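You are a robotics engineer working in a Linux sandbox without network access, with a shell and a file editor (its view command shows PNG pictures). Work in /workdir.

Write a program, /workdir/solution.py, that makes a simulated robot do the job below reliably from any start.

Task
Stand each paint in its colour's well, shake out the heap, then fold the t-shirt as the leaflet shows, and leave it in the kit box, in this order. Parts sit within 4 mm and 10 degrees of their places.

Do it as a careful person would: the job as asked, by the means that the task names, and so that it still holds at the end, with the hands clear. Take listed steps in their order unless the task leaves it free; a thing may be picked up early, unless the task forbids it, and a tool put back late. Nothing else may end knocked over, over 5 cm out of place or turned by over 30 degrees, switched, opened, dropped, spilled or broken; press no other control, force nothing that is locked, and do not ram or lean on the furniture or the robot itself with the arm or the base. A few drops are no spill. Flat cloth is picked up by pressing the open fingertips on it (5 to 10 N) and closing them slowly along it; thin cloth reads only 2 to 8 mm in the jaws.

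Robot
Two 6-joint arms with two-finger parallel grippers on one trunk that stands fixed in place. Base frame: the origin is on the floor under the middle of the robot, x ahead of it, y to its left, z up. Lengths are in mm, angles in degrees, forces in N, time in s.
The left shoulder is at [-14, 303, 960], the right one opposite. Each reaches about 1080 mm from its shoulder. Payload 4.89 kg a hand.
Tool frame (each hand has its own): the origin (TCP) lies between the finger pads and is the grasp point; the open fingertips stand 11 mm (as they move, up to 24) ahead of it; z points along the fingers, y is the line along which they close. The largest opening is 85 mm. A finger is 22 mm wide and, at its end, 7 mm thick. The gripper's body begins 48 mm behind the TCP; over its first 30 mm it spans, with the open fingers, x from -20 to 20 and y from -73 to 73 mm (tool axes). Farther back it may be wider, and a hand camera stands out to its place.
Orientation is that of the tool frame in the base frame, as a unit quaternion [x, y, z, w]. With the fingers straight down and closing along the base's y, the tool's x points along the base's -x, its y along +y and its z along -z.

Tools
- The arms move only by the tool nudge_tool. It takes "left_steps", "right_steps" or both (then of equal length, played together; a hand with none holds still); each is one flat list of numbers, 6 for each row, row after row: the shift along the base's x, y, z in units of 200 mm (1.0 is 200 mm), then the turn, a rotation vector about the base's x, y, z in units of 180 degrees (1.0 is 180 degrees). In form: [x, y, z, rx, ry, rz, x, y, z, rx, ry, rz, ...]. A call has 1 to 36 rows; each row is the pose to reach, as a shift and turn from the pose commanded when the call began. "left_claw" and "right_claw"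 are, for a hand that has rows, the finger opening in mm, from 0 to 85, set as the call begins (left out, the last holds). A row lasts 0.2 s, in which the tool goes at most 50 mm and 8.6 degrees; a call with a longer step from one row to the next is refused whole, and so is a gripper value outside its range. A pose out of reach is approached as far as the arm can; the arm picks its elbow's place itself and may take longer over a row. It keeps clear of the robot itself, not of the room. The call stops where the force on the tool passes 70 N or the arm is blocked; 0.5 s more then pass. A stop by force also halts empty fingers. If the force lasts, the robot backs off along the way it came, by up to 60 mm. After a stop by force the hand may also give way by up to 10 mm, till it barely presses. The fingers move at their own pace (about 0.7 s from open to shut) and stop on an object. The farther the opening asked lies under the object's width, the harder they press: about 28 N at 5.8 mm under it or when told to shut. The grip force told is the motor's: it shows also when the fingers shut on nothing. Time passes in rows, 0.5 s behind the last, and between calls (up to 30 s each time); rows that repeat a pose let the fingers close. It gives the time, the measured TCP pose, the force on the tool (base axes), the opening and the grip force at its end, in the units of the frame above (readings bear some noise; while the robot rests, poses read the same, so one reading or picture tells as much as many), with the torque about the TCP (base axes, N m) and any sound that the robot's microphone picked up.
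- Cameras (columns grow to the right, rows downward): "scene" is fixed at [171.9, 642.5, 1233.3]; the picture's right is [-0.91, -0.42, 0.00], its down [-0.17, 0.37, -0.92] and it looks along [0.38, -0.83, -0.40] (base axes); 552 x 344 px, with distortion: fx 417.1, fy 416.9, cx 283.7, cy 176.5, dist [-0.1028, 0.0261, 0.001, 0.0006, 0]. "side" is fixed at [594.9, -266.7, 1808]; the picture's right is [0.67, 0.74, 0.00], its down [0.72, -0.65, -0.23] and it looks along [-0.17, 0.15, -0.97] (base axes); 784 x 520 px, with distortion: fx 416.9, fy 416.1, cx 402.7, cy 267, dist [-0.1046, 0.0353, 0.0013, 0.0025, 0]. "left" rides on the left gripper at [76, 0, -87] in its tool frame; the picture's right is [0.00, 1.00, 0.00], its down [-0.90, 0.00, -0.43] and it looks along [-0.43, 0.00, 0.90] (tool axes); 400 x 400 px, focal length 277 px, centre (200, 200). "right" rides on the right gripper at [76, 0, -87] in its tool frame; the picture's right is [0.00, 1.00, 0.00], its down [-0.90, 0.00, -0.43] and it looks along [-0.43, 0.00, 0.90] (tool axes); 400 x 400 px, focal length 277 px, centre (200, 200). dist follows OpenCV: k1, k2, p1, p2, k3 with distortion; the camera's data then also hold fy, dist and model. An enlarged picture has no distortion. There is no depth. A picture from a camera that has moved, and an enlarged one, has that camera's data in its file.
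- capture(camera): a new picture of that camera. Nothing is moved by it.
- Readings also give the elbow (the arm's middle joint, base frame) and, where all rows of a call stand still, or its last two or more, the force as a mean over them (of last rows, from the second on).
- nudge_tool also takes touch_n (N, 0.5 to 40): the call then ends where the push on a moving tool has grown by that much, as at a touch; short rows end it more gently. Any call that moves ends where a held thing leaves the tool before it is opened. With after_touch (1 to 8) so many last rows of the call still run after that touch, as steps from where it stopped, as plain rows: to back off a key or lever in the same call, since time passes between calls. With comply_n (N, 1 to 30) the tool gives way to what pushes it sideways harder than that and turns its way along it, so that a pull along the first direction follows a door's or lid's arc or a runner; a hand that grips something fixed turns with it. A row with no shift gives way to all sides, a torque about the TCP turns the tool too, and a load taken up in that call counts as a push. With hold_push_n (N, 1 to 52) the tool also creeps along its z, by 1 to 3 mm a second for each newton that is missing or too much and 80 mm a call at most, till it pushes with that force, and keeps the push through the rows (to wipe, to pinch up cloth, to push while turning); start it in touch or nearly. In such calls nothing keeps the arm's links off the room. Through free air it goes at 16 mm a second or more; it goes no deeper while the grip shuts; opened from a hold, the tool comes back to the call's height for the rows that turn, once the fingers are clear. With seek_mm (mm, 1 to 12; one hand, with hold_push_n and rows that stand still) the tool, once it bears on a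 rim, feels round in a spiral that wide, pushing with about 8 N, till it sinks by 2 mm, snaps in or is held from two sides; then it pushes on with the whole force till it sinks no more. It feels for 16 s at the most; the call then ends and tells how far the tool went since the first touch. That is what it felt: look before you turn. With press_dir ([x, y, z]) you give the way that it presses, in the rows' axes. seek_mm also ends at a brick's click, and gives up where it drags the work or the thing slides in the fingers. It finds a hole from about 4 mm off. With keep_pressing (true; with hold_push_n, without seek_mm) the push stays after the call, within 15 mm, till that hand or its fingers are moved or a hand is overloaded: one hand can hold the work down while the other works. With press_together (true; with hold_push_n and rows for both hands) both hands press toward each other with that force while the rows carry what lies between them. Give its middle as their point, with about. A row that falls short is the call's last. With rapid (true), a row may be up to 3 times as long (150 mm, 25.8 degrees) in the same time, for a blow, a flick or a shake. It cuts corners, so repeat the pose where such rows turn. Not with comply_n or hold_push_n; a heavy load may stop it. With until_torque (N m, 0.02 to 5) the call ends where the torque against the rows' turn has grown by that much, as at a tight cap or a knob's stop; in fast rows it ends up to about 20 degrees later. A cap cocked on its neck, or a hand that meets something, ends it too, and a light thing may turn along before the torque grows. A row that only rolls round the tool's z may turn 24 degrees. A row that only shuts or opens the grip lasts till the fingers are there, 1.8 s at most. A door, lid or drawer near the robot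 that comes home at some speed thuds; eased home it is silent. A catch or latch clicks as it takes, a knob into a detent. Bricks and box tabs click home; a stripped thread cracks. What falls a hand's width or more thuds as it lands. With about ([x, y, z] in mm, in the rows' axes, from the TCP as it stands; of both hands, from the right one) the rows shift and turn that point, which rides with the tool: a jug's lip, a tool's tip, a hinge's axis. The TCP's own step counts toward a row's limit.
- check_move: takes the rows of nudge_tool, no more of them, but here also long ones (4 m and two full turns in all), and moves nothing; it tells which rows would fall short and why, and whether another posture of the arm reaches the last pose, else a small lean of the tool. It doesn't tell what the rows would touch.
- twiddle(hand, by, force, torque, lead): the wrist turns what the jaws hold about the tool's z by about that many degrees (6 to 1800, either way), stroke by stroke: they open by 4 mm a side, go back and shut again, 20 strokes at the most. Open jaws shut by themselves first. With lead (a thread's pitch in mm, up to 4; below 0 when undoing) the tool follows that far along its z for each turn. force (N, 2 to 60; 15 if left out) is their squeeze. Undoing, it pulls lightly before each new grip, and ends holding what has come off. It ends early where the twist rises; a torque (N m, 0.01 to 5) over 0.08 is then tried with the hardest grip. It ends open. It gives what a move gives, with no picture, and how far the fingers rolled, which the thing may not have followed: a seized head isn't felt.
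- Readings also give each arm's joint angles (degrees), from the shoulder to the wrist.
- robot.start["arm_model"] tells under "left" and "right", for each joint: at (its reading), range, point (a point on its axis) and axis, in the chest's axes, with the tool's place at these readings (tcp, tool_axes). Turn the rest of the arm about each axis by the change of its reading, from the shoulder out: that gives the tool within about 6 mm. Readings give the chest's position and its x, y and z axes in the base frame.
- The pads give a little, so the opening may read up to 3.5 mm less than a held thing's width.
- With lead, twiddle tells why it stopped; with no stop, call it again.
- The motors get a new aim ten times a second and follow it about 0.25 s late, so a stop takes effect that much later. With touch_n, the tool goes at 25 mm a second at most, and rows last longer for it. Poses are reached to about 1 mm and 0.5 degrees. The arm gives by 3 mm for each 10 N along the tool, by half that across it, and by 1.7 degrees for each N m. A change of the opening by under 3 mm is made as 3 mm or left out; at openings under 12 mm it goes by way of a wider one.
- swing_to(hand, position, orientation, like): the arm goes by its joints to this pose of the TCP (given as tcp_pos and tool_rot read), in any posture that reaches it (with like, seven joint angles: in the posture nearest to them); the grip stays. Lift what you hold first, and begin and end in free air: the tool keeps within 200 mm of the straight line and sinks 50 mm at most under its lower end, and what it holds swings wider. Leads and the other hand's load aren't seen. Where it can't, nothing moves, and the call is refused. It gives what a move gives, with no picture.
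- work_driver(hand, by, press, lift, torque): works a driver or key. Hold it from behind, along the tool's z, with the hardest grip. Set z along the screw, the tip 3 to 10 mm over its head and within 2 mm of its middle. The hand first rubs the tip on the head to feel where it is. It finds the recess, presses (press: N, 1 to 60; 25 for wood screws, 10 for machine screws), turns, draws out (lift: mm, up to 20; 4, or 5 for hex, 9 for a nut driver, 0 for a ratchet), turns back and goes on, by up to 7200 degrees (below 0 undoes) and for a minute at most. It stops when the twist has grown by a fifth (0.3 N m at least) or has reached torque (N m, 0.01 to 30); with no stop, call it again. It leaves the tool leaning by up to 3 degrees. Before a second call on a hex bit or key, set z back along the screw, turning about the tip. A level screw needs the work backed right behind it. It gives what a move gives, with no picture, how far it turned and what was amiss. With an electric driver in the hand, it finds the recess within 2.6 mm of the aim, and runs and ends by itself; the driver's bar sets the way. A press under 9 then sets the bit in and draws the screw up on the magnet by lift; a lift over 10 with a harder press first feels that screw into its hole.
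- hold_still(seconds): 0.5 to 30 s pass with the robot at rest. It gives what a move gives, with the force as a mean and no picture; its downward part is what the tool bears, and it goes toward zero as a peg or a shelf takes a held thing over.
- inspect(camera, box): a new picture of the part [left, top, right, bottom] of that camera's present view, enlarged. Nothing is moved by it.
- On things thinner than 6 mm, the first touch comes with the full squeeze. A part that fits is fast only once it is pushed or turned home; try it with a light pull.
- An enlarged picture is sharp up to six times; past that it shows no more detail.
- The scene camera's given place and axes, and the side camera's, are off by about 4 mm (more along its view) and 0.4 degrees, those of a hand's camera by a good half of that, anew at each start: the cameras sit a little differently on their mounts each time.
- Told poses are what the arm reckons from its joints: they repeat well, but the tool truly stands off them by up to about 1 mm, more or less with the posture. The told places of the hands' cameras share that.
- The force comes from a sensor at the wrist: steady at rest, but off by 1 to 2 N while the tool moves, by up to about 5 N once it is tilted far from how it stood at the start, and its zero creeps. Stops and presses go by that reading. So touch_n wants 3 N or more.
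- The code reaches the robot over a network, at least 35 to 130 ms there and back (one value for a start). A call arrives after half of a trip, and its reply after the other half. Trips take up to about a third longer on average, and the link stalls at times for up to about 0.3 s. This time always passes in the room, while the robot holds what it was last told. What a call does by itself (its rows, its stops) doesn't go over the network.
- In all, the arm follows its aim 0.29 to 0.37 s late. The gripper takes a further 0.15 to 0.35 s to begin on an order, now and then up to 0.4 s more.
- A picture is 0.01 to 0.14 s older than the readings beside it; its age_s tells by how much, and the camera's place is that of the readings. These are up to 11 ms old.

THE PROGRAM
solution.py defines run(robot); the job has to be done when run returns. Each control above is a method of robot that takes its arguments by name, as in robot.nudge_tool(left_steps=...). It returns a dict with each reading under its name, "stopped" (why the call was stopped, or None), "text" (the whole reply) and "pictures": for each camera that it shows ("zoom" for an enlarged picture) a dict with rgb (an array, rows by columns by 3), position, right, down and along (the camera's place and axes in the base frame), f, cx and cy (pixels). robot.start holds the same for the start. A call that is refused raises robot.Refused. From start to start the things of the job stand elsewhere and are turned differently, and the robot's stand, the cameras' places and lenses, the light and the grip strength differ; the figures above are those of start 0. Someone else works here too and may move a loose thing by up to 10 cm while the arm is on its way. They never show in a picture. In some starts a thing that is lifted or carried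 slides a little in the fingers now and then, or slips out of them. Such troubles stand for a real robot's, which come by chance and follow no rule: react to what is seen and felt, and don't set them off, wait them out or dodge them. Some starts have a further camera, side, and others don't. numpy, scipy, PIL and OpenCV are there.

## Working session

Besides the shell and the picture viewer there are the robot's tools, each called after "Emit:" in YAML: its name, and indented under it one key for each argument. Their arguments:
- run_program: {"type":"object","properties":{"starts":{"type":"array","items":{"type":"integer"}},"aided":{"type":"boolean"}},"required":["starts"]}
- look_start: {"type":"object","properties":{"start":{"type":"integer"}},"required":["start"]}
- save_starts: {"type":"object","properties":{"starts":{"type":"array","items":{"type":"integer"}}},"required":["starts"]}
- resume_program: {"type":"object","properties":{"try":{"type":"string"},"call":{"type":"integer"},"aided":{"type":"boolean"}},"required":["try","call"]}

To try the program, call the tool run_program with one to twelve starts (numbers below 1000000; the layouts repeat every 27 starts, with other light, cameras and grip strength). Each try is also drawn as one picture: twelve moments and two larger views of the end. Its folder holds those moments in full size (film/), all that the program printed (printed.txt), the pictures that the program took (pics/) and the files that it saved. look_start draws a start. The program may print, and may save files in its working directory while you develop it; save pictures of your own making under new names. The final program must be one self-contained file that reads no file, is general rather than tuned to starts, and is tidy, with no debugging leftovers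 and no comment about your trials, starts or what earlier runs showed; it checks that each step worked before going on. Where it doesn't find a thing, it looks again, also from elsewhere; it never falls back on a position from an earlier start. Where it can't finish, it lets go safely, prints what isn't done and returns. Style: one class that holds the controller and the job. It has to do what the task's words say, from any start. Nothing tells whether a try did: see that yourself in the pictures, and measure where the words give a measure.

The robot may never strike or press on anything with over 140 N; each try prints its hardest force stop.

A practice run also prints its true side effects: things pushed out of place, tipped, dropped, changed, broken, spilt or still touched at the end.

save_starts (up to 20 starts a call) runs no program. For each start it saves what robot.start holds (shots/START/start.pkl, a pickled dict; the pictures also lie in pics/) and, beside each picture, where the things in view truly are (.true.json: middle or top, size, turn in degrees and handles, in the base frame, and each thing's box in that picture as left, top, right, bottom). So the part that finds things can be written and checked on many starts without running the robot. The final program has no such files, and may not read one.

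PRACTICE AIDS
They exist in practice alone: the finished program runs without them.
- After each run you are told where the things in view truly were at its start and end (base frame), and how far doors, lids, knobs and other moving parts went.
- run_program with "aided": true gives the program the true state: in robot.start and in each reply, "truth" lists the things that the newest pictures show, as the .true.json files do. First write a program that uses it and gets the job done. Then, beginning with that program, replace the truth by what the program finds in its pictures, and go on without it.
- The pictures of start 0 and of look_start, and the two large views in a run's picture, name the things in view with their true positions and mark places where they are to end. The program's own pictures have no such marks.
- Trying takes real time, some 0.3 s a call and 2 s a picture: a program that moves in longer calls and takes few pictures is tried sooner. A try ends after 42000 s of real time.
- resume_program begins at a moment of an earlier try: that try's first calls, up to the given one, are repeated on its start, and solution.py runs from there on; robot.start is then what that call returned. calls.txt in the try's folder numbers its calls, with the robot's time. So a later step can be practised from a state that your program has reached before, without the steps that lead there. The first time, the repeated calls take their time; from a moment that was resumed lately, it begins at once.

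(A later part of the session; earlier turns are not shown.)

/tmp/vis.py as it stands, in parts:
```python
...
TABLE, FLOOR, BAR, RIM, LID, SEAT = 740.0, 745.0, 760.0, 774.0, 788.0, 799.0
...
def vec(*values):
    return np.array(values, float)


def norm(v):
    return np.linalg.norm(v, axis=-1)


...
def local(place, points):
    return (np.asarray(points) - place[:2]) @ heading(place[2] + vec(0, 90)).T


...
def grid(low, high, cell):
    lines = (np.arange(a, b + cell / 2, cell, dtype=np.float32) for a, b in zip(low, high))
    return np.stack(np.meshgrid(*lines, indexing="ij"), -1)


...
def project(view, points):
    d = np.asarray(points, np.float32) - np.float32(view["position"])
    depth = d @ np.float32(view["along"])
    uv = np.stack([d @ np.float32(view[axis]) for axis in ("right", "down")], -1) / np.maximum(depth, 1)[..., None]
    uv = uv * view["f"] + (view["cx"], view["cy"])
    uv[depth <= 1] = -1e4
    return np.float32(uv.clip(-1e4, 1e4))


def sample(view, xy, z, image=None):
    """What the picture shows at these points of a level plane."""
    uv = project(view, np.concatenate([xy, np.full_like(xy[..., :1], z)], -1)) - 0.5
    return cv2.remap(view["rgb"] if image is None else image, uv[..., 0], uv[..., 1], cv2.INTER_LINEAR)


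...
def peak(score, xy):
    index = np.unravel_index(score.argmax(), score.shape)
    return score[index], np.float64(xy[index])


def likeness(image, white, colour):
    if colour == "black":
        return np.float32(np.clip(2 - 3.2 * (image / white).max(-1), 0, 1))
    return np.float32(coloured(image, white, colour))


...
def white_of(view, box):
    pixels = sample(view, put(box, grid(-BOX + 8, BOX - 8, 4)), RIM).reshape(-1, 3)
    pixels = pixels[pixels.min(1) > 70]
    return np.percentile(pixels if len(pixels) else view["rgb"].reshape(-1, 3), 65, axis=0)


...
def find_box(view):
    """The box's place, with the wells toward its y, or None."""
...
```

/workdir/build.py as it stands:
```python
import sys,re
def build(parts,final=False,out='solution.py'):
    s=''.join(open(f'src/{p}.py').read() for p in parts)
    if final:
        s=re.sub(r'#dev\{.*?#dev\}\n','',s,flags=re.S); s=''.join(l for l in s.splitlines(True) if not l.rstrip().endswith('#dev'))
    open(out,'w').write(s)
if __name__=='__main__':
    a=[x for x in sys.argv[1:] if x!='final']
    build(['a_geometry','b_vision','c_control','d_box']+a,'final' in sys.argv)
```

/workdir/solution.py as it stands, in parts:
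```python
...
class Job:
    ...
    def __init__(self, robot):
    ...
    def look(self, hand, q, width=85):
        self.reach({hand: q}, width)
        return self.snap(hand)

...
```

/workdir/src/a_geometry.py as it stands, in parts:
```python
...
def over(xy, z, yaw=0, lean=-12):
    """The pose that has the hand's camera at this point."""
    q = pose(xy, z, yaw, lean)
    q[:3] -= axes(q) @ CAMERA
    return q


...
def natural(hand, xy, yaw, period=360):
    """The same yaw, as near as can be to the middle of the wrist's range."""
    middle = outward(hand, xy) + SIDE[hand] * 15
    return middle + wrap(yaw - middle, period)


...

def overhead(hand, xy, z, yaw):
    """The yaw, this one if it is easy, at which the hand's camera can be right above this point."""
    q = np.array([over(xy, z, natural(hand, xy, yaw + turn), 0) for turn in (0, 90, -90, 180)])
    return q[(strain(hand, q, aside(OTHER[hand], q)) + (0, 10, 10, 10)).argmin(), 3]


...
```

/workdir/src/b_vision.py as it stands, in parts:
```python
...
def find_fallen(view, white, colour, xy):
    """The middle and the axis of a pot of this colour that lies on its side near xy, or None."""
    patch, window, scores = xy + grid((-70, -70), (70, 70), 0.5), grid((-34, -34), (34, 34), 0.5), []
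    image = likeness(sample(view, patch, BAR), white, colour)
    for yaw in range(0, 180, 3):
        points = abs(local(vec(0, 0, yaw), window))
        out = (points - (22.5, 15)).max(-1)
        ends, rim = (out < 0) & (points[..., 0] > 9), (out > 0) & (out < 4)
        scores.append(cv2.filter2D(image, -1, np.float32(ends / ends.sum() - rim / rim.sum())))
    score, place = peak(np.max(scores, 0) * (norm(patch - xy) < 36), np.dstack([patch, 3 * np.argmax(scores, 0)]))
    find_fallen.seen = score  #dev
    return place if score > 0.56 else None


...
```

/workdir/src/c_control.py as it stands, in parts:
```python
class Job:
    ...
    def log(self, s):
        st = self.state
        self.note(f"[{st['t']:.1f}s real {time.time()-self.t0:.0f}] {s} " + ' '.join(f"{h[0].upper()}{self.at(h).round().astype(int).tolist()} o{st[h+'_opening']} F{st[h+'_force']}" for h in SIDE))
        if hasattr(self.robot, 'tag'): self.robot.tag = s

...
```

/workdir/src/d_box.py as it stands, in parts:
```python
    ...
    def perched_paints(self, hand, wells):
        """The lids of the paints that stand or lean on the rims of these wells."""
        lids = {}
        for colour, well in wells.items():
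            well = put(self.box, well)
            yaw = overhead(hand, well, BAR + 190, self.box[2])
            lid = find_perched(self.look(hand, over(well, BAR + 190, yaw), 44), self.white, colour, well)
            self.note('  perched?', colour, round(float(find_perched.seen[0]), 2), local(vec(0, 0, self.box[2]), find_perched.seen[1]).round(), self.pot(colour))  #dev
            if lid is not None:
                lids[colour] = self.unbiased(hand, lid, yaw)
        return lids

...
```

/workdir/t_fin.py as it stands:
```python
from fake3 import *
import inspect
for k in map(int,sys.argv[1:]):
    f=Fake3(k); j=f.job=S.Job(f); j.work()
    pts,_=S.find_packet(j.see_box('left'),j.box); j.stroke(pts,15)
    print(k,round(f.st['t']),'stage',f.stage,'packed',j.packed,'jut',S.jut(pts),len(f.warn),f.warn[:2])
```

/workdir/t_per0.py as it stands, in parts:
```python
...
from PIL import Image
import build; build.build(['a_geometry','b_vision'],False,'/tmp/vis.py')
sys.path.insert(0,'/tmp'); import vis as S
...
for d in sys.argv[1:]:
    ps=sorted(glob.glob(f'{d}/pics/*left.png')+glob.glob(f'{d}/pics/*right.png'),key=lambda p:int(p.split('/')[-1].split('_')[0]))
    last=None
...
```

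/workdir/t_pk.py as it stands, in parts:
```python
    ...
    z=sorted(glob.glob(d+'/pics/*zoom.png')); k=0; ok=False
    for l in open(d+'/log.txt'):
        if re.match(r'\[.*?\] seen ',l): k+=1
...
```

```bash
cd /workdir && cat > t_fal.py <<'EOF'
import glob,json,numpy as np,cv2,sys,re,ast
from PIL import Image
import build; build.build(['a_geometry','b_vision'],False,'/tmp/vis.py')
sys.path.insert(0,'/tmp'); import vis as S
from vis import *
def load(p):
    v=json.load(open(p[:-4]+'.json')); v['rgb']=np.array(Image.open(p).convert('RGB')); return v
def ff(view,white,xy,rel):
    patch, window, scores = xy + grid((-70, -70), (70, 70), 0.5), grid((-34, -34), (34, 34), 0.5), []
    raw=sample(view, patch, BAR); image = likeness(raw, white, 'black')
    if rel:
        light=np.float32(raw.max(-1)); ref=np.percentile(light[norm(patch-xy)<36],6)
        image=np.float32(np.clip(rel-light/ref,0,1))
    for yaw in range(0, 180, 6):
        points = abs(local(vec(0, 0, yaw), window))
        out = (points - (22.5, 15)).max(-1)
        ends, rim = (out < 0) & (points[..., 0] > 9), (out > 0) & (out < 4)
        scores.append(cv2.filter2D(image, -1, np.float32(ends / ends.sum() - rim / rim.sum())))
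    return peak(np.max(scores, 0) * (norm(patch - xy) < 36), np.dstack([patch, 6 * np.argmax(scores, 0)]))
for d in sorted(glob.glob('runs/02[45]_*')+glob.glob('runs/01[789]_*')):
    try: L=[l for l in open(d+'/log.txt') if 'fallen?' in l]
    except: continue
    if not any('black' in l for l in L): continue
    ps=sorted(glob.glob(f'{d}/pics/*left.png')+glob.glob(f'{d}/pics/*right.png'),key=lambda p:int(p.split('/')[-1].split('_')[0]))
    k=0; last=None; n={}
    for p in ps:
        j=json.load(open(p[:-4]+'.json'))
        if abs(j['position'][2]-1150)<4: last=p
        elif abs(j['position'][2]-958)<2.5 and k<len(L):
            l=L[k]; k+=1
            if 'fallen? black' not in l or '{' not in l: continue
            t=ast.literal_eval(l[l.index('{'):]); key=(tuple(np.round(np.array(t['centre'])/10)),t['tilt']); n[key]=n.get(key,0)+1
            if n[key]>(6 if t['tilt']>80 else 2): continue
            b=load(last); box=find_box(b)
            if box is None: continue
            white=white_of(b,box); v=load(p); xy=np.array(j['position'][:2])
            r=[ff(v,white,xy,rel) for rel in (0,2.5,2.8)]
            print(d[5:8],d[-4:],'tilt',t['tilt'],' | '.join(f"{s:.2f} {norm(q[:2]-t['centre'][:2]):.0f}" for s,q in r))
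EOF
time python t_fal.py 2>&1 | tail -60
```

```text
017 1017 tilt 90 0.29 247 | 0.33 235 | 0.30 235
017 1017 tilt 90 0.30 238 | 0.33 224 | 0.31 227
017 1017 tilt 90 0.29 229 | 0.33 225 | 0.30 229
017 1017 tilt 90 0.28 237 | 0.33 224 | 0.31 224
017 1017 tilt 90 0.30 235 | 0.33 226 | 0.30 227
017 1017 tilt 90 0.29 235 | 0.33 235 | 0.31 235
017 1017 tilt 90 0.29 230 | 0.32 226 | 0.30 238
018 1007 tilt 90 0.70 4 | 0.72 4 | 0.76 4
018 1007 tilt 90 0.82 4 | 0.82 4 | 0.87 4
018 1007 tilt 90 0.69 4 | 0.70 4 | 0.75 4
018 1007 tilt 90 0.81 4 | 0.80 3 | 0.86 3
018 1007 tilt 0 0.38 2 | 0.41 9 | 0.47 9
018 1010 tilt 0 0.36 10 | 0.48 3 | 0.54 4
018 1014 tilt 90 0.62 2 | 0.66 2 | 0.65 2
018 1014 tilt 90 0.63 2 | 0.67 2 | 0.66 2
018 1014 tilt 90 0.65 2 | 0.66 2 | 0.66 2
018 1014 tilt 90 0.82 1 | 0.83 0 | 0.85 0
018 1014 tilt 90 0.62 2 | 0.67 1 | 0.67 2
018 1014 tilt 90 0.61 2 | 0.66 2 | 0.65 2
018 1014 tilt 0 0.38 7 | 0.39 5 | 0.40 5
018 1021 tilt 90 0.65 2 | 0.79 2 | 0.75 2
018 1021 tilt 90 0.59 2 | 0.80 2 | 0.75 2
018 1021 tilt 90 0.62 2 | 0.79 2 | 0.73 2
018 1021 tilt 90 0.34 11 | 0.63 4 | 0.54 4
018 1021 tilt 90 0.36 10 | 0.63 4 | 0.54 4
018 1021 tilt 90 0.68 2 | 0.78 2 | 0.72 2
024 1030 tilt 32 0.40 13 | 0.44 13 | 0.41 4
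024 1039 tilt 36 0.41 5 | 0.45 5 | 0.47 5
024 1039 tilt 36 0.35 10 | 0.34 56 | 0.32 57
024 1043 tilt 0 0.37 4 | 0.44 8 | 0.51 8
024 1043 tilt 40 0.39 14 | 0.39 12 | 0.43 12
024 1043 tilt 40 0.38 13 | 0.42 12 | 0.45 13
024 1046 tilt 0 0.46 216 | 0.46 216 | 0.50 216
024 1046 tilt 0 0.38 4 | 0.39 4 | 0.39 4
024 1046 tilt 0 0.37 128 | 0.40 127 | 0.42 123
024 1046 tilt 0 0.30 79 | 0.28 77 | 0.28 71
024 1046 tilt 0 0.28 80 | 0.28 76 | 0.29 79
024 1048 tilt 0 0.40 6 | 0.39 6 | 0.41 6
024 1048 tilt 0 0.41 7 | 0.39 7 | 0.42 7
024 1050 tilt 90 0.63 3 | 0.69 3 | 0.69 3
024 1050 tilt 90 0.62 2 | 0.69 1 | 0.73 2
024 1050 tilt 90 0.79 3 | 0.76 3 | 0.83 3
024 1050 tilt 90 0.77 2 | 0.73 2 | 0.80 2
025 1030 tilt 0 0.38 5 | 0.42 7 | 0.48 7
025 1031 tilt 47 0.39 6 | 0.46 15 | 0.48 15
025 1036 tilt 46 0.49 18 | 0.42 6 | 0.47 6
025 1036 tilt 45 0.48 17 | 0.44 6 | 0.49 6
025 1036 tilt 90 0.84 2 | 0.79 2 | 0.85 2
025 1036 tilt 90 0.81 2 | 0.79 2 | 0.85 2
025 1043 tilt 90 0.51 3 | 0.63 2 | 0.64 2
025 1043 tilt 90 0.54 3 | 0.62 2 | 0.62 2
025 1043 tilt 90 0.54 3 | 0.61 2 | 0.62 2
025 1043 tilt 90 0.53 2 | 0.63 1 | 0.66 2
025 1043 tilt 90 0.56 3 | 0.63 1 | 0.64 2
025 1043 tilt 90 0.54 3 | 0.64 2 | 0.67 2
025 1043 tilt 90 0.80 3 | 0.75 2 | 0.81 2
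025 1043 tilt 90 0.80 3 | 0.76 3 | 0.81 3
025 1046 tilt 25 0.45 2 | 0.45 1 | 0.47 2
025 1046 tilt 25 0.46 2 | 0.44 2 | 0.47 2
025 1048 tilt 0 0.54 1 | 0.56 0 | 0.60 1
real	1m6.829s
user	1m4.831s
sys	0m0.503s
```

```bash
cd /workdir && python - <<'EOF'
p='src/b_vision.py'; s=open(p).read()
s=s.replace('''    image = likeness(sample(view, patch, BAR), white, colour)
    for yaw in range(0, 180, 3):
        points = abs(''','''    image = sample(view, patch, BAR)
    if colour == "black":
        light = np.float32(image.max(-1)) + 1
        image = np.float32(np.clip(2.5 - light / np.percentile(light[norm(patch - xy) < 34], 6.5), 0, 1))
    else:
        image = likeness(image, white, colour)
    for yaw in range(0, 180, 3):
        points = abs(''').replace("return place if score > 0.56 else None","return place if score > 0.58 else None")
open(p,'w').write(s)
s=open('t_fal.py').read()
s=s.replace("r=[ff(v,white,xy,rel) for rel in (0,2.5,2.8)]","q=find_fallen(v,white,'black',xy); r=[(find_fallen.seen,q if q is not None else np.zeros(3))]").replace("glob.glob('runs/02[45]_*')+glob.glob('runs/01[789]_*')","glob.glob('runs/025_*')+glob.glob('runs/018_*1021')")
open('t_fal2.py','w').write(s)
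EOF
python t_fal2.py | awk '{printf "%s/%s:%s ", $2,$4,$5}'; echo; cat runs/02[45]_*/log.txt runs/018_*/log.txt | grep "fallen?" | grep -v "? black" | sed "s/.*fallen? [a-z]* \([0-9.]*\).*'tilt': \([0-9]*\).*/\1 \2/" | awk '{k=($2>80)?"fallen":"not"; if(!(k in mn)||$1<mn[k])mn[k]=$1; if($1>mx[k])mx[k]=$1; n[k]++} END{for(k in n)print k,n[k],mn[k],mx[k]}'
python build.py e_cloth z_run final && wc solution.py && awk 'length>120{print FILENAME": "FNR}' solution.py; grep -nE "sabotage|\.seen|self\.log|self\.note|truth|#dev|open\(" solution.py
```

```text
1021/90:0.78 1021/90:0.79 1021/90:0.77 1021/90:0.60 1021/90:0.62 1021/90:0.77 1030/0:0.42 1031/47:0.47 1036/46:0.43 1036/45:0.45 1036/90:0.80 1036/90:0.80 1043/90:0.64 1043/90:0.64 1043/90:0.63 1043/90:0.65 1043/90:0.63 1043/90:0.67 1043/90:0.77 1043/90:0.77 1046/25:0.45 1046/25:0.45 1048/0:0.58 
fallen 138 0.85 0.94
not 85 0.38 0.56
 1396  8942 69155 solution.py
solution.py: 1350
```

```bash
cd /workdir && python build.py e_cloth z_run final && sed -n '/    # The t-shirt/,$p' solution.py | head -420; grep -n "^    # " solution.py
```

```text
    # The t-shirt

    def see_cloth(self):
        """A picture of the shirt from above, and the shirt on the map."""
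        middle = put(self.spot, (190, 0))
        for hand, xy in (("left", middle), ("right", vec(660, -150)), ("left", middle + (0, 350)), ("right", middle)):
            view = self.look(hand, vantage(hand, xy, 620))
            cloth = find_cloth(view)
            if cloth is not None and MAP[cloth].mean(0)[0] > 720:
                hand = "right"
                view = self.look(hand, vantage(hand, MAP[cloth].mean(0) - (30, 50), 400))
                cloth = find_cloth(view)
            if cloth is not None:
                self.middle = MAP[cloth].mean(0)
                return view, cloth
        raise Miss("the t-shirt is not to be seen")

    def corner(self, cloth, merit):
        """The corner with most merit that is clear of the box and has not been missed before."""
        def worth(points):
            missed = sum(norm(points - xy) < 60 for xy in self.shunned)
            return merit(points) - 300 * missed - 1000 * (beyond(self.box, points) < 45)

        tip, inward = find_tip(cloth, worth)
        if beyond(self.box, tip) < 45:
            raise Miss("the t-shirt lies on the box")
        return vec(*tip + 24 * inward, bearing(inward))

    def holders(self):
        return [hand for hand in self.pinching if self.opening(hand) > 1]

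    def span(self):
        return norm(tip_of(self.at("left")) - tip_of(self.at("right")))

    def press(self, zero, push, spare_table):
        """Brings the hands' push on the cloth to this force; where they feel no cloth, they may stay off the table."""
        for _ in range(4):
            felt = {hand: self.force(hand)[2] - zero[hand] for hand in zero}
            extra = {hand: (force - push) * (force > 1.2 or not spare_table) for hand, force in felt.items()}
            if all(-2 < force < push / 3 for force in extra.values()):
                return
            self.go({hand: self.at(hand) + np.clip(force / 3, -2, 3) * RISE for hand, force in extra.items()})

    def pinch(self, paths, width, push, height=1):
        """Presses the open fingertips on the cloth at the paths' starts, and closes them along it."""
        poses = {hand: path[0] for hand, path in paths.items()}
        self.shunned += [tip_of(q)[:2] for q in poses.values()]
        if not self.reach({hand: q + 70 * RISE for hand, q in poses.items()}, width, sum(paths.values(), [])):
            raise Miss("the hands do not get to the t-shirt")
        zero = {hand: self.force(hand)[2] for hand in poses}
        for again in range(3):
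            self.go({hand: [q + (height + 5) * RISE, q + height * RISE] for hand, q in poses.items()}, step=20)
            self.press({hand: zero[hand] for hand in poses}, push, push < 5 and not again)
            self.pinching = list(paths)
            self.play({hand: [self.at(hand), self.at(hand) + 8 * RISE] for hand in poses}, dict.fromkeys(poses, 0))
            poses = {hand: q + vec(*7 * unit(self.middle - tip_of(q)[:2]), 0, 0, 0, 0)
                     for hand, q in poses.items() if not 1.5 < self.opening(hand) < 16}
            if not poses:
                self.shunned = []
                return
            width += 6
            self.move({hand: q + 30 * RISE for hand, q in poses.items()}, claws=dict.fromkeys(poses, width), wait=3)
        raise Miss("the fingers do not get hold of the t-shirt")

    def check_hold(self, arrived=True):
        if not arrived or self.holders() != self.pinching:
            raise Miss("the t-shirt slipped or caught")

    def carry(self, paths, **options):
        self.check_hold(self.move({hand: path[1:] for hand, path in paths.items()}, **options))

    def follow(self, tracks, **options):
        self.carry(route({hand: self.at(hand) for hand in tracks}, tracks, 15, self.leaflet), **options)

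    def put_down(self, width=28):
        hands, self.pinching = self.pinching, []
        self.ends = [tip_of(self.at(hand))[:2] for hand in hands]
        self.release(hands, width)

    def shake(self, way):
        beats = np.outer((1, 0, 1, 0, 1, 0, 0), (*way, 0, 0, 0))
        self.play({hand: self.at(hand) + beats for hand in self.pinching}, rapid=True)
        self.check_hold()

    def lift_one(self, pinch, hand):
        """Lifts the shirt by a corner, shakes it and draws it out across the table."""
        far, near = put(self.spot, [(330, -225 * SIDE[hand]), (60, 235 * SIDE[hand])])
        back = pinch[:2] - (excess(pinch[0], 580) / 2, excess(pinch[0], 700) / 4)
        turn = wrap(natural(hand, far, outward(hand, pinch)) - outward(hand, pinch))
        track = [(*(pinch[:2] + back) / 2, 230, 0), (*back, 540, 0), (far[0], back[1], 620, 0), (*far, 640, turn)]
        track += [(*far + f * (near - far), height, turn) for f, height in ((0, 570), (0.45, 290), (0.9, 45), (1, 12))]
        paths = self.plan([pinch], [track], 34, 45, [hand])
        self.pinch(paths, 34, 4)
        self.carry({hand: paths[hand][:5]})
        self.shake((0, 0, -70))
        self.carry({hand: paths[hand][4:]})
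        self.put_down()

    def abreast(self, span, *rows):
        """Tracks for both hands, side by side, through rows of the distance from the collar's place and the height."""
        return {hand: [(*put(self.spot, (v, side * span / 2)), height, 0) for v, height in rows]
                for hand, side in SIDE.items()}

    def raise_two(self, pinches, turns, span, goal, push):
        """Pinches the shirt with both hands, and lifts it to hang between them."""
        stages = ((0.25, 0.27), (0.65, 0.65), (1, 1))
        tracks = [[(*pinch[:2] + f * (row[:2] - pinch[:2]), rise * row[2], f * turn) for f, rise in stages]
                  for pinch, turn, (row,) in zip(pinches, turns, self.abreast(span, goal).values())]
        paths = self.plan(pinches, tracks, 32, 30 * (push < 5), list(SIDE))
        self.pinch(paths, 32, push)
        self.carry(paths)

    def lift_two(self, pinches):
        """Takes the shirt by two corners, pulls it taut, shakes it and lays it down toward the robot."""
        pinches = sorted(pinches, key=lambda pinch: -pinch[1])
        turns = [np.clip(wrap(-90 * side - pinch[2]), -70, 70) for side, pinch in zip(SIDE.values(), pinches)]
        self.raise_two(pinches, turns, min(norm((pinches[0] - pinches[1])[:2]) - 10, 440), (250, 440), 4)
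        pull = vec(*heading(self.spot[2] + 90) * (530 - self.span()) / 2, 0, 0, 0, 0)
        self.move({hand: self.at(hand) + side * pull for hand, side in SIDE.items()}, step=3, touch_n=4)
        span = self.span() - 14
        self.follow(self.abreast(span, (250, 440)))
        self.shake((-70, 0, 25))
        near = max(35, 225 - self.spot[0] + 4 * abs(self.spot[2]))
        self.follow(self.abreast(span, (near + 385, 380)), rest=2)
        self.follow(self.abreast(span, (near + 218, 190), (near + 53, 35), (near, 10)), step=38)
        self.put_down()

    def lift_hem(self, cloth, shirt):
        """Takes the shirt by the hem's corners, shakes it, sweeps it over the table and lays it down collar first."""
        corners = [nearest(cloth, put(shirt, (LENGTH - 13, side * (BODY - 20))), 11) for side in SIDE.values()]
        span = min(2 * (BODY - 21), norm(corners[0] - corners[1]) + 12)
        turn = wrap(self.spot[2] - shirt[2])
        self.raise_two([vec(*xy, shirt[2] + 90) for xy in corners], [turn, turn], span, (250, 500), 6.5)
        self.shake((-60, 0, 25))
        span, start = self.span(), max(-55, 150 - self.spot[0] + abs(self.spot[2]) * 1.5)
        self.follow(self.abreast(span, (385, 470)), rest=2)
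        self.follow(self.abreast(span, (185, 250), (88, 150)), step=100)
        self.follow(self.abreast(span, (170, 325), (260, 480)))
        self.follow(self.abreast(span, (start, 470)), rest=2)
        self.follow(self.abreast(span, (186 + 0.55 * start, 235), (359, 35), (414, 10)), step=70)
        self.put_down()

    def open_out(self, cloth, ends):
        """Lifts a crumpled shirt by the corner that hung lowest, and by the one opposite if that is far enough."""
        if self.middle[0] > 720:
            return self.lift_one(self.corner(cloth, lambda p: -0.15 * p[:, 1]), "right")
        first = self.corner(cloth, lambda p: np.mean([norm(p - end) for end in ends or [self.middle]], 0))
        second = self.corner(cloth, lambda p: norm(p - first[:2]))
        if norm((first - second)[:2]) > 286:
            return self.lift_two([first, second])
        return self.lift_one(first, "left" if first[1] > self.spot[1] + 130 else "right")

    def spread(self):
        """Shakes the shirt out until it lies flat and face down; gives it on the map, with its place."""
        lays = 0
        for _ in range(16):
            if time.time() > self.deadline:
                break
            try:
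                self.make_room()
                view, cloth = self.see_cloth()
                misfit, shirt = find_hem(cloth, self.spot[2])
                ends, self.ends, area = self.ends, [], 4 * cloth.sum()
                if misfit > 8 or area < 72000:
                    self.open_out(cloth, ends)
                    continue
                short = edge_of(cloth, shirt, 0, -1, (-120, 120))
                sleeve = min(side * edge_of(cloth, shirt, 1, side, (0, 240)) for side in SIDE.values())
                if short < 60 and print_area(view, cloth) > 3000:
                    self.lift_one(self.corner(cloth, lambda p: -p[:, 1]), "left")
                elif misfit > 3.8 or short > min(5 + 6 * lays, 22) or sleeve < 175 or area < 142500 - 3000 * lays:
                    lays += 1
                    self.lift_hem(cloth, shirt)
                else:
                    return cloth, shirt
            except Miss as miss:
                print(f"Trying again: {miss}.")
                self.recover()
        raise Miss("the t-shirt does not spread out")

    def recover(self):
        """Lays the shirt on the table, if a hand still has it in the air, and frees the hands."""
        hands = [hand for hand in self.holders() if self.at(hand)[2] > TABLE + 120]
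        if hands:
            hand, idle, q = hands[0], OTHER[hands[0]], self.at(hands[0])
            way = (((280, -20), 540), ((230, -60), 280), ((130, -130), 15))
            track = [(*tip_of(q)[:2], 540, 0)] + [(*put(self.spot, xy), height, 0) for xy, height in way]
            path = route({hand: q}, {hand: track}, 45, self.leaflet)[hand]
            self.move({idle: [self.lifted(idle, LID + 90), aside(idle, path)]}, claws={idle: 40}, wait=4)
            self.move({hand: path[1:]})
            self.ends = [tip_of(self.at(hand))[:2]]
        if self.pinching:
            self.grip(dict.fromkeys(self.pinching, 30), 3)
        self.pinching, self.astray = [], True
        self.let_go()

    def make_room(self):
        """Slides the box out of the way, and lifts the shirt out of it if it has come to lie there."""
        if self.packed:
            self.slide_box(self.park)
            self.packed = False
        while self.astray:
            view = self.look("left", self.above_box("left", 410))
            box = find_box(view)
            self.box = self.box if box is None else box
            points = find_packet(view, self.box)[0]
            points = points[(abs(points - HOLLOW) < (80, 95)).all(1)]
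            self.astray = False
            if len(points) > 300:
                self.middle = put(self.box, points.mean(0))
                xy = put(self.box, points[points[:, 1] > points[:, 1].max() - 40].mean(0))
                paths = self.plan([vec(*xy, self.box[2])], [[(*xy, 150, 0)]], 48, 0, ["left"])
                self.pinch(paths, 48, 6, FLOOR - TABLE + 4)
                self.carry(paths)
                self.recover()
        if norm((self.box - self.park)[:2]) > 30 or abs(wrap(self.box[2] - self.park[2])) > 10:
            self.slide_box(self.park)

    def expect(self, what, value, low, high):
        if not low <= value <= high:
            raise Miss(f"the folded t-shirt's {what} is amiss")

    def fold_over(self, shirt, starts, ends, yaw, width, height, drop):
        """Pinches the shirt at two points of its frame and lays them over at two others."""
        starts, ends = put(shirt, starts), put(shirt, ends)
        tracks = [arch(start, end, drop) for start, end in zip(starts, ends)]
        paths = self.plan([vec(*start, shirt[2] + yaw) for start in starts], tracks, width)
        self.pinch(paths, width, 6.5, height)
        self.carry(paths, step=30)
        self.put_down()
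        return self.see_cloth()[1]

    def fold_sides(self, cloth, shirt, fussy):
        """Folds each sleeve and side in; gives the strip on the map, with its place."""
        half = FOLDED[1] / 2
        for side, give in ((1, 7), (-1, 2)):
            hem = edge_of(cloth, shirt, 0, 1, side * 110 + vec(-30, 30)), edge_of(cloth, shirt, 1, side, (350, 410))
            starts = np.array([find_cuff(cloth, shirt, side), hem - vec(20, side * 13)])
            ends = starts * (1, -1) + (0, 2 * side * (half + give))
            ends[0, 0] = np.clip(ends[0, 0], 90, 145)
            cloth = self.fold_over(shirt, starts, ends, 0, 30, 1, 11 - 3 * side)
            if side > 0:
                near, far = (edge_of(cloth, shirt, 1, side, (v - 40, v + 40)) for v in (90, 360))
                shirt = vec(*put(shirt, (0, near - (far - near) / 3 - half)), shirt[2] + bearing(vec(270, far - near)))
        if fussy:
            self.expect("width", np.ptp(local(shirt, outline(cloth))[:, 1]), 158, 205)
        return cloth, centred(cloth, shirt, 90, 365)

    def fold_hem(self, cloth, shirt, fussy):
        """Folds the hem up; gives the folded shirt's place and length."""
        starts = np.array([(edge_of(cloth, shirt, 0, 1, (u - 12, u + 12)) - 16, u) for u in (60, -60)])
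        ends = starts * (-1, 1) + (2 * (FOLDED[0] + 3), 0)
        cloth = self.fold_over(shirt, starts, ends, 90, 38, 2, 20)
        shirt = centred(cloth, shirt, 60, 165)
        length = edge_of(cloth, shirt, 0, 1, (-80, 80))
        if fussy:
            self.expect("length", length, 186, 236)
        return shirt, length

    def turn_into_box(self, shirt, length):
        """Takes the folded shirt by its fold, and lays it in the box on its other side."""
        self.slide_box(vec(self.park[0], shirt[1] + 255, self.park[2]))
        hollow = vec(*put(self.box, HOLLOW), self.box[2] + 90)
        turn = wrap(hollow[2] - shirt[2])
        lift = ((length - 50, 80), (length - 130, 190), (length - 130, 290))
        lower = ((105, 290), (105, 225), (18, 118), (-52, 50), (-80, 26))
        pinches, tracks = [], []
        for u in (56, -56):
            pinches.append(vec(*put(shirt, (length - 16, u)), shirt[2] + 90))
            tracks.append([(*put(shirt, (v, u)), height, 0) for v, height in lift]
                          + [(*put(hollow, (v, u)), height, turn) for v, height in lower])
        paths = self.plan(pinches, tracks, 44)
        self.pinch(paths, 44, 7.5, 4)
        self.carry({hand: path[:5] for hand, path in paths.items()}, rest=1)
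        self.carry({hand: path[4:] for hand, path in paths.items()}, step=30)
        self.put_down(36)

    def stroke(self, points, gain):
        """Draws the collar toward the wells with the open fingertips, which pulls out a pleat."""
        end = points[:, 1].max()
        xy = put(self.box, (points[points[:, 1] > end - 100, 0].mean(), end - 50))
        q = pose(xy, FLOOR + 29 - drawn_in(85), natural("left", xy, self.box[2] + 90, 180))
        way = vec(*min(gain, 112 - end) * heading(self.box[2] + 90), 0, 0, 0, 0)
        if self.reach({"left": q + 70 * RISE}, 85) and self.move({"left": q}, step=20, rest=2):
            self.move({"left": q + way}, step=8, rest=2)
        self.move({"left": self.lifted("left", LID + 50)}, step=25, rest=1)

    def check_packet(self):
        """Makes sure that the shirt lies in the box as the leaflet shows; one that is short is stroked out first."""
        for strokes_left in (2, 1, 0):
            points, printed = find_packet(self.see_box("left"), self.box)
            self.expect("area", 4 * len(points), FOLDED.prod() / 2, np.inf)
            self.expect("place", past_hollow(points).max(), -np.inf, 4)
            self.packed = True
            self.expect("print", 4 * printed.sum(), 4000, np.inf)
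            width, length = sorted(cv2.minAreaRect(points)[1])
            if length > FOLDED[0] - 5 or not strokes_left:
                break
            self.stroke(points, min(FOLDED[0] + 4 - length, 30))
        self.expect("width", width, FOLDED[1] - 11, FOLDED[1] + 12)
        self.expect("length", length, FOLDED[0] - 11, FOLDED[0] + 13)
        self.expect("outline", 4 * len(points) / width / length, 0.82, np.inf)
        self.expect("side", jut(points), 0, 9.5)

    def pack_shirt(self, home):
        """Spreads, folds and packs the shirt and slides the box home; does it over if it is not as the leaflet shows."""
        for attempts_left in range(4, -1, -1):
            last = not attempts_left or time.time() > self.deadline - 8000
            try:
                cloth, shirt = self.fold_sides(*self.spread(), not last)
                self.turn_into_box(*self.fold_hem(cloth, shirt, not last))
                self.check_packet()
                self.slide_box(home)
                return self.check_packet()
            except Miss as miss:
                if last:
                    raise
                print(f"Folding the t-shirt anew: {miss}.")
                self.recover()

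    # The whole job

    def put_back(self, home):
        self.recover()
        if not self.packed:
            raise Miss("the t-shirt may lie in its way")
        self.slide_box(home)
        self.stand_paints()

    def clear_hands(self):
        self.reach({hand: aside(hand, self.at(OTHER[hand])) for hand in SIDE}, 85)

    def do(self, what, *steps):
        """Does the steps of a part of the job; if one fails, tells so."""
        try:
            for step in steps:
                step()
        except Exception as trouble:
            print(f"Not done: {what} ({trouble}).")
            return False
        return True

    def work(self):
        if self.do("standing the paints, and so the t-shirt too", self.survey, self.stand_paints):
            home = self.box
            self.do("folding the t-shirt into the box", lambda: self.pack_shirt(home))
            self.do("putting the box back with its paints", lambda: self.put_back(home))
        self.do("clearing the hands", self.recover, self.clear_hands)


def run(robot):
    Job(robot).work()
636:    # The controller
758:    # The box and the paints
1045:    # The t-shirt
1365:    # The whole job
```

```bash
cd /workdir && sed -i 's/return place if score > 0.58 else None/return place if score > 0.59 else None/' src/b_vision.py && sed -i 's/"""Spreads, folds and packs the shirt and slides the box home; does it over if it is not as the leaflet shows."""/"""Spreads, folds and packs the shirt and slides the box home; does it over if it is unlike the leaflet."""/' src/e_cloth.py && python build.py e_cloth z_run final && awk 'length>120{print FILENAME": "FNR}' solution.py; python - <<'EOF'
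import ast,re
s=open('/workdir/solution.py').read(); t=ast.parse(s)
names=[n.name for n in ast.walk(t) if isinstance(n,ast.FunctionDef)]+[x.id for n in t.body if isinstance(n,ast.Assign) for tg in n.targets for x in ast.walk(tg) if isinstance(x,ast.Name)]
print('unused:',[n for n in names if len(re.findall(r'\b'+n+r'\b',s))<2])
attrs=set(re.findall(r'self\.(\w+)',s)); meth={n.name for n in ast.walk(t) if isinstance(n,ast.FunctionDef)}
init=re.search(r'def __init__.*?\n\n',s,re.S).group(0)
print('attrs not in init:',[a for a in attrs-meth if 'self.'+a not in init])
import builtins,symtable
g={x.get_name() for x in symtable.symtable(s,'s','exec').get_symbols() if x.is_assigned() or x.is_imported() or x.is_namespace()}
def walk(tb):
    for x in tb.get_symbols():
        if x.is_global() and x.get_name() not in g and not hasattr(builtins,x.get_name()): print('undefined',x.get_name(),tb.get_name())
    for c in tb.get_children(): walk(c)
walk(symtable.symtable(s,'s','exec'))
EOF
time python t_fin.py 20 21 2>&1 | tail; python build.py e_cloth z_run final; cp solution.py final026.py; cp -r src src026; md5sum solution.py
```

```text
unused: ['run', '__init__']
attrs not in init: []
20 350 stage 8 packed True jut 0.0 1 [(16, '', 'unreachable', 'left', [661.0, -213.0, 849.0])]
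21 364 stage 8 packed True jut 0.0 0 []
e9057b435066ef3aba60e75c4394919b  solution.py
real	0m49.728s
user	0m49.431s
sys	0m0.686s
```

```bash
cd /workdir && python - <<'EOF'
p='src/a_geometry.py'; s=open(p).read()
s=s.replace('def overhead(hand, xy, z, yaw):','def overhead(hand, xy, z, yaw, lean=0):').replace('natural(hand, xy, yaw + turn), 0) for turn in (0, 90, -90, 180)','natural(hand, xy, yaw + turn), lean) for turn in (0, 90, -90, 180)')
open(p,'w').write(s)
p='src/d_box.py'; s=open(p).read()
s=s.replace('yaw = overhead(hand, well, BAR + 190, self.box[2])','yaw = overhead(hand, well, BAR + 190, self.box[2], -12)').replace('self.look(hand, over(well, BAR + 190, yaw), 44)','self.look(hand, over(well, BAR + 190, yaw, -12), 44)')
open(p,'w').write(s)
EOF
python build.py e_cloth z_run final; awk 'length>120{print FILENAME": "FNR}' solution.py; cat t_fin.py | head -20; (python t_fin.py 20 1 2 4 6 7 > /tmp/a.txt 2>&1 & mkdir -p /tmp/w2 && sleep 3 && python t_fin.py 8 11 12 13 17 19 24 > /tmp/b.txt 2>&1; wait); cat /tmp/a.txt /tmp/b.txt | cut -c1-260
```

```text
from fake3 import *
import inspect
for k in map(int,sys.argv[1:]):
    f=Fake3(k); j=f.job=S.Job(f); j.work()
    pts,_=S.find_packet(j.see_box('left'),j.box); j.stroke(pts,15)
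    print(k,round(f.st['t']),'stage',f.stage,'packed',j.packed,'jut',S.jut(pts),len(f.warn),f.warn[:2])
20 352 stage 8 packed True jut 0.0 0 []
1 376 stage 8 packed True jut 0.0 0 []
2 390 stage 8 packed True jut 0.0 0 []
4 348 stage 8 packed True jut 0.0 0 []
6 381 stage 8 packed True jut 0.0 0 []
7 353 stage 8 packed True jut 0.0 1 [(124, '', 'leaflet', 'right', 10, 'ball', 9, [683.0, 65.0, 833.0, -15.0, -0.0, 0.0])]
8 346 stage 8 packed True jut 0.0 0 []
11 376 stage 8 packed True jut 0.0 0 []
12 389 stage 8 packed True jut 0.0 0 []
13 344 stage 8 packed True jut 0.0 0 []
17 363 stage 8 packed True jut 0.0 0 []
19 343 stage 8 packed True jut 0.0 0 []
24 348 stage 8 packed True jut 0.0 0 []
```

```bash
cd /workdir && python build.py e_cloth z_run final && cp solution.py final026.py && rm -rf src026 && cp -r src src026 && tail -4 solution.py && md5sum solution.py
```

```text
def run(robot):
    Job(robot).work()
4943b05a25b0f7a256716dde00b7f74c  solution.py
```

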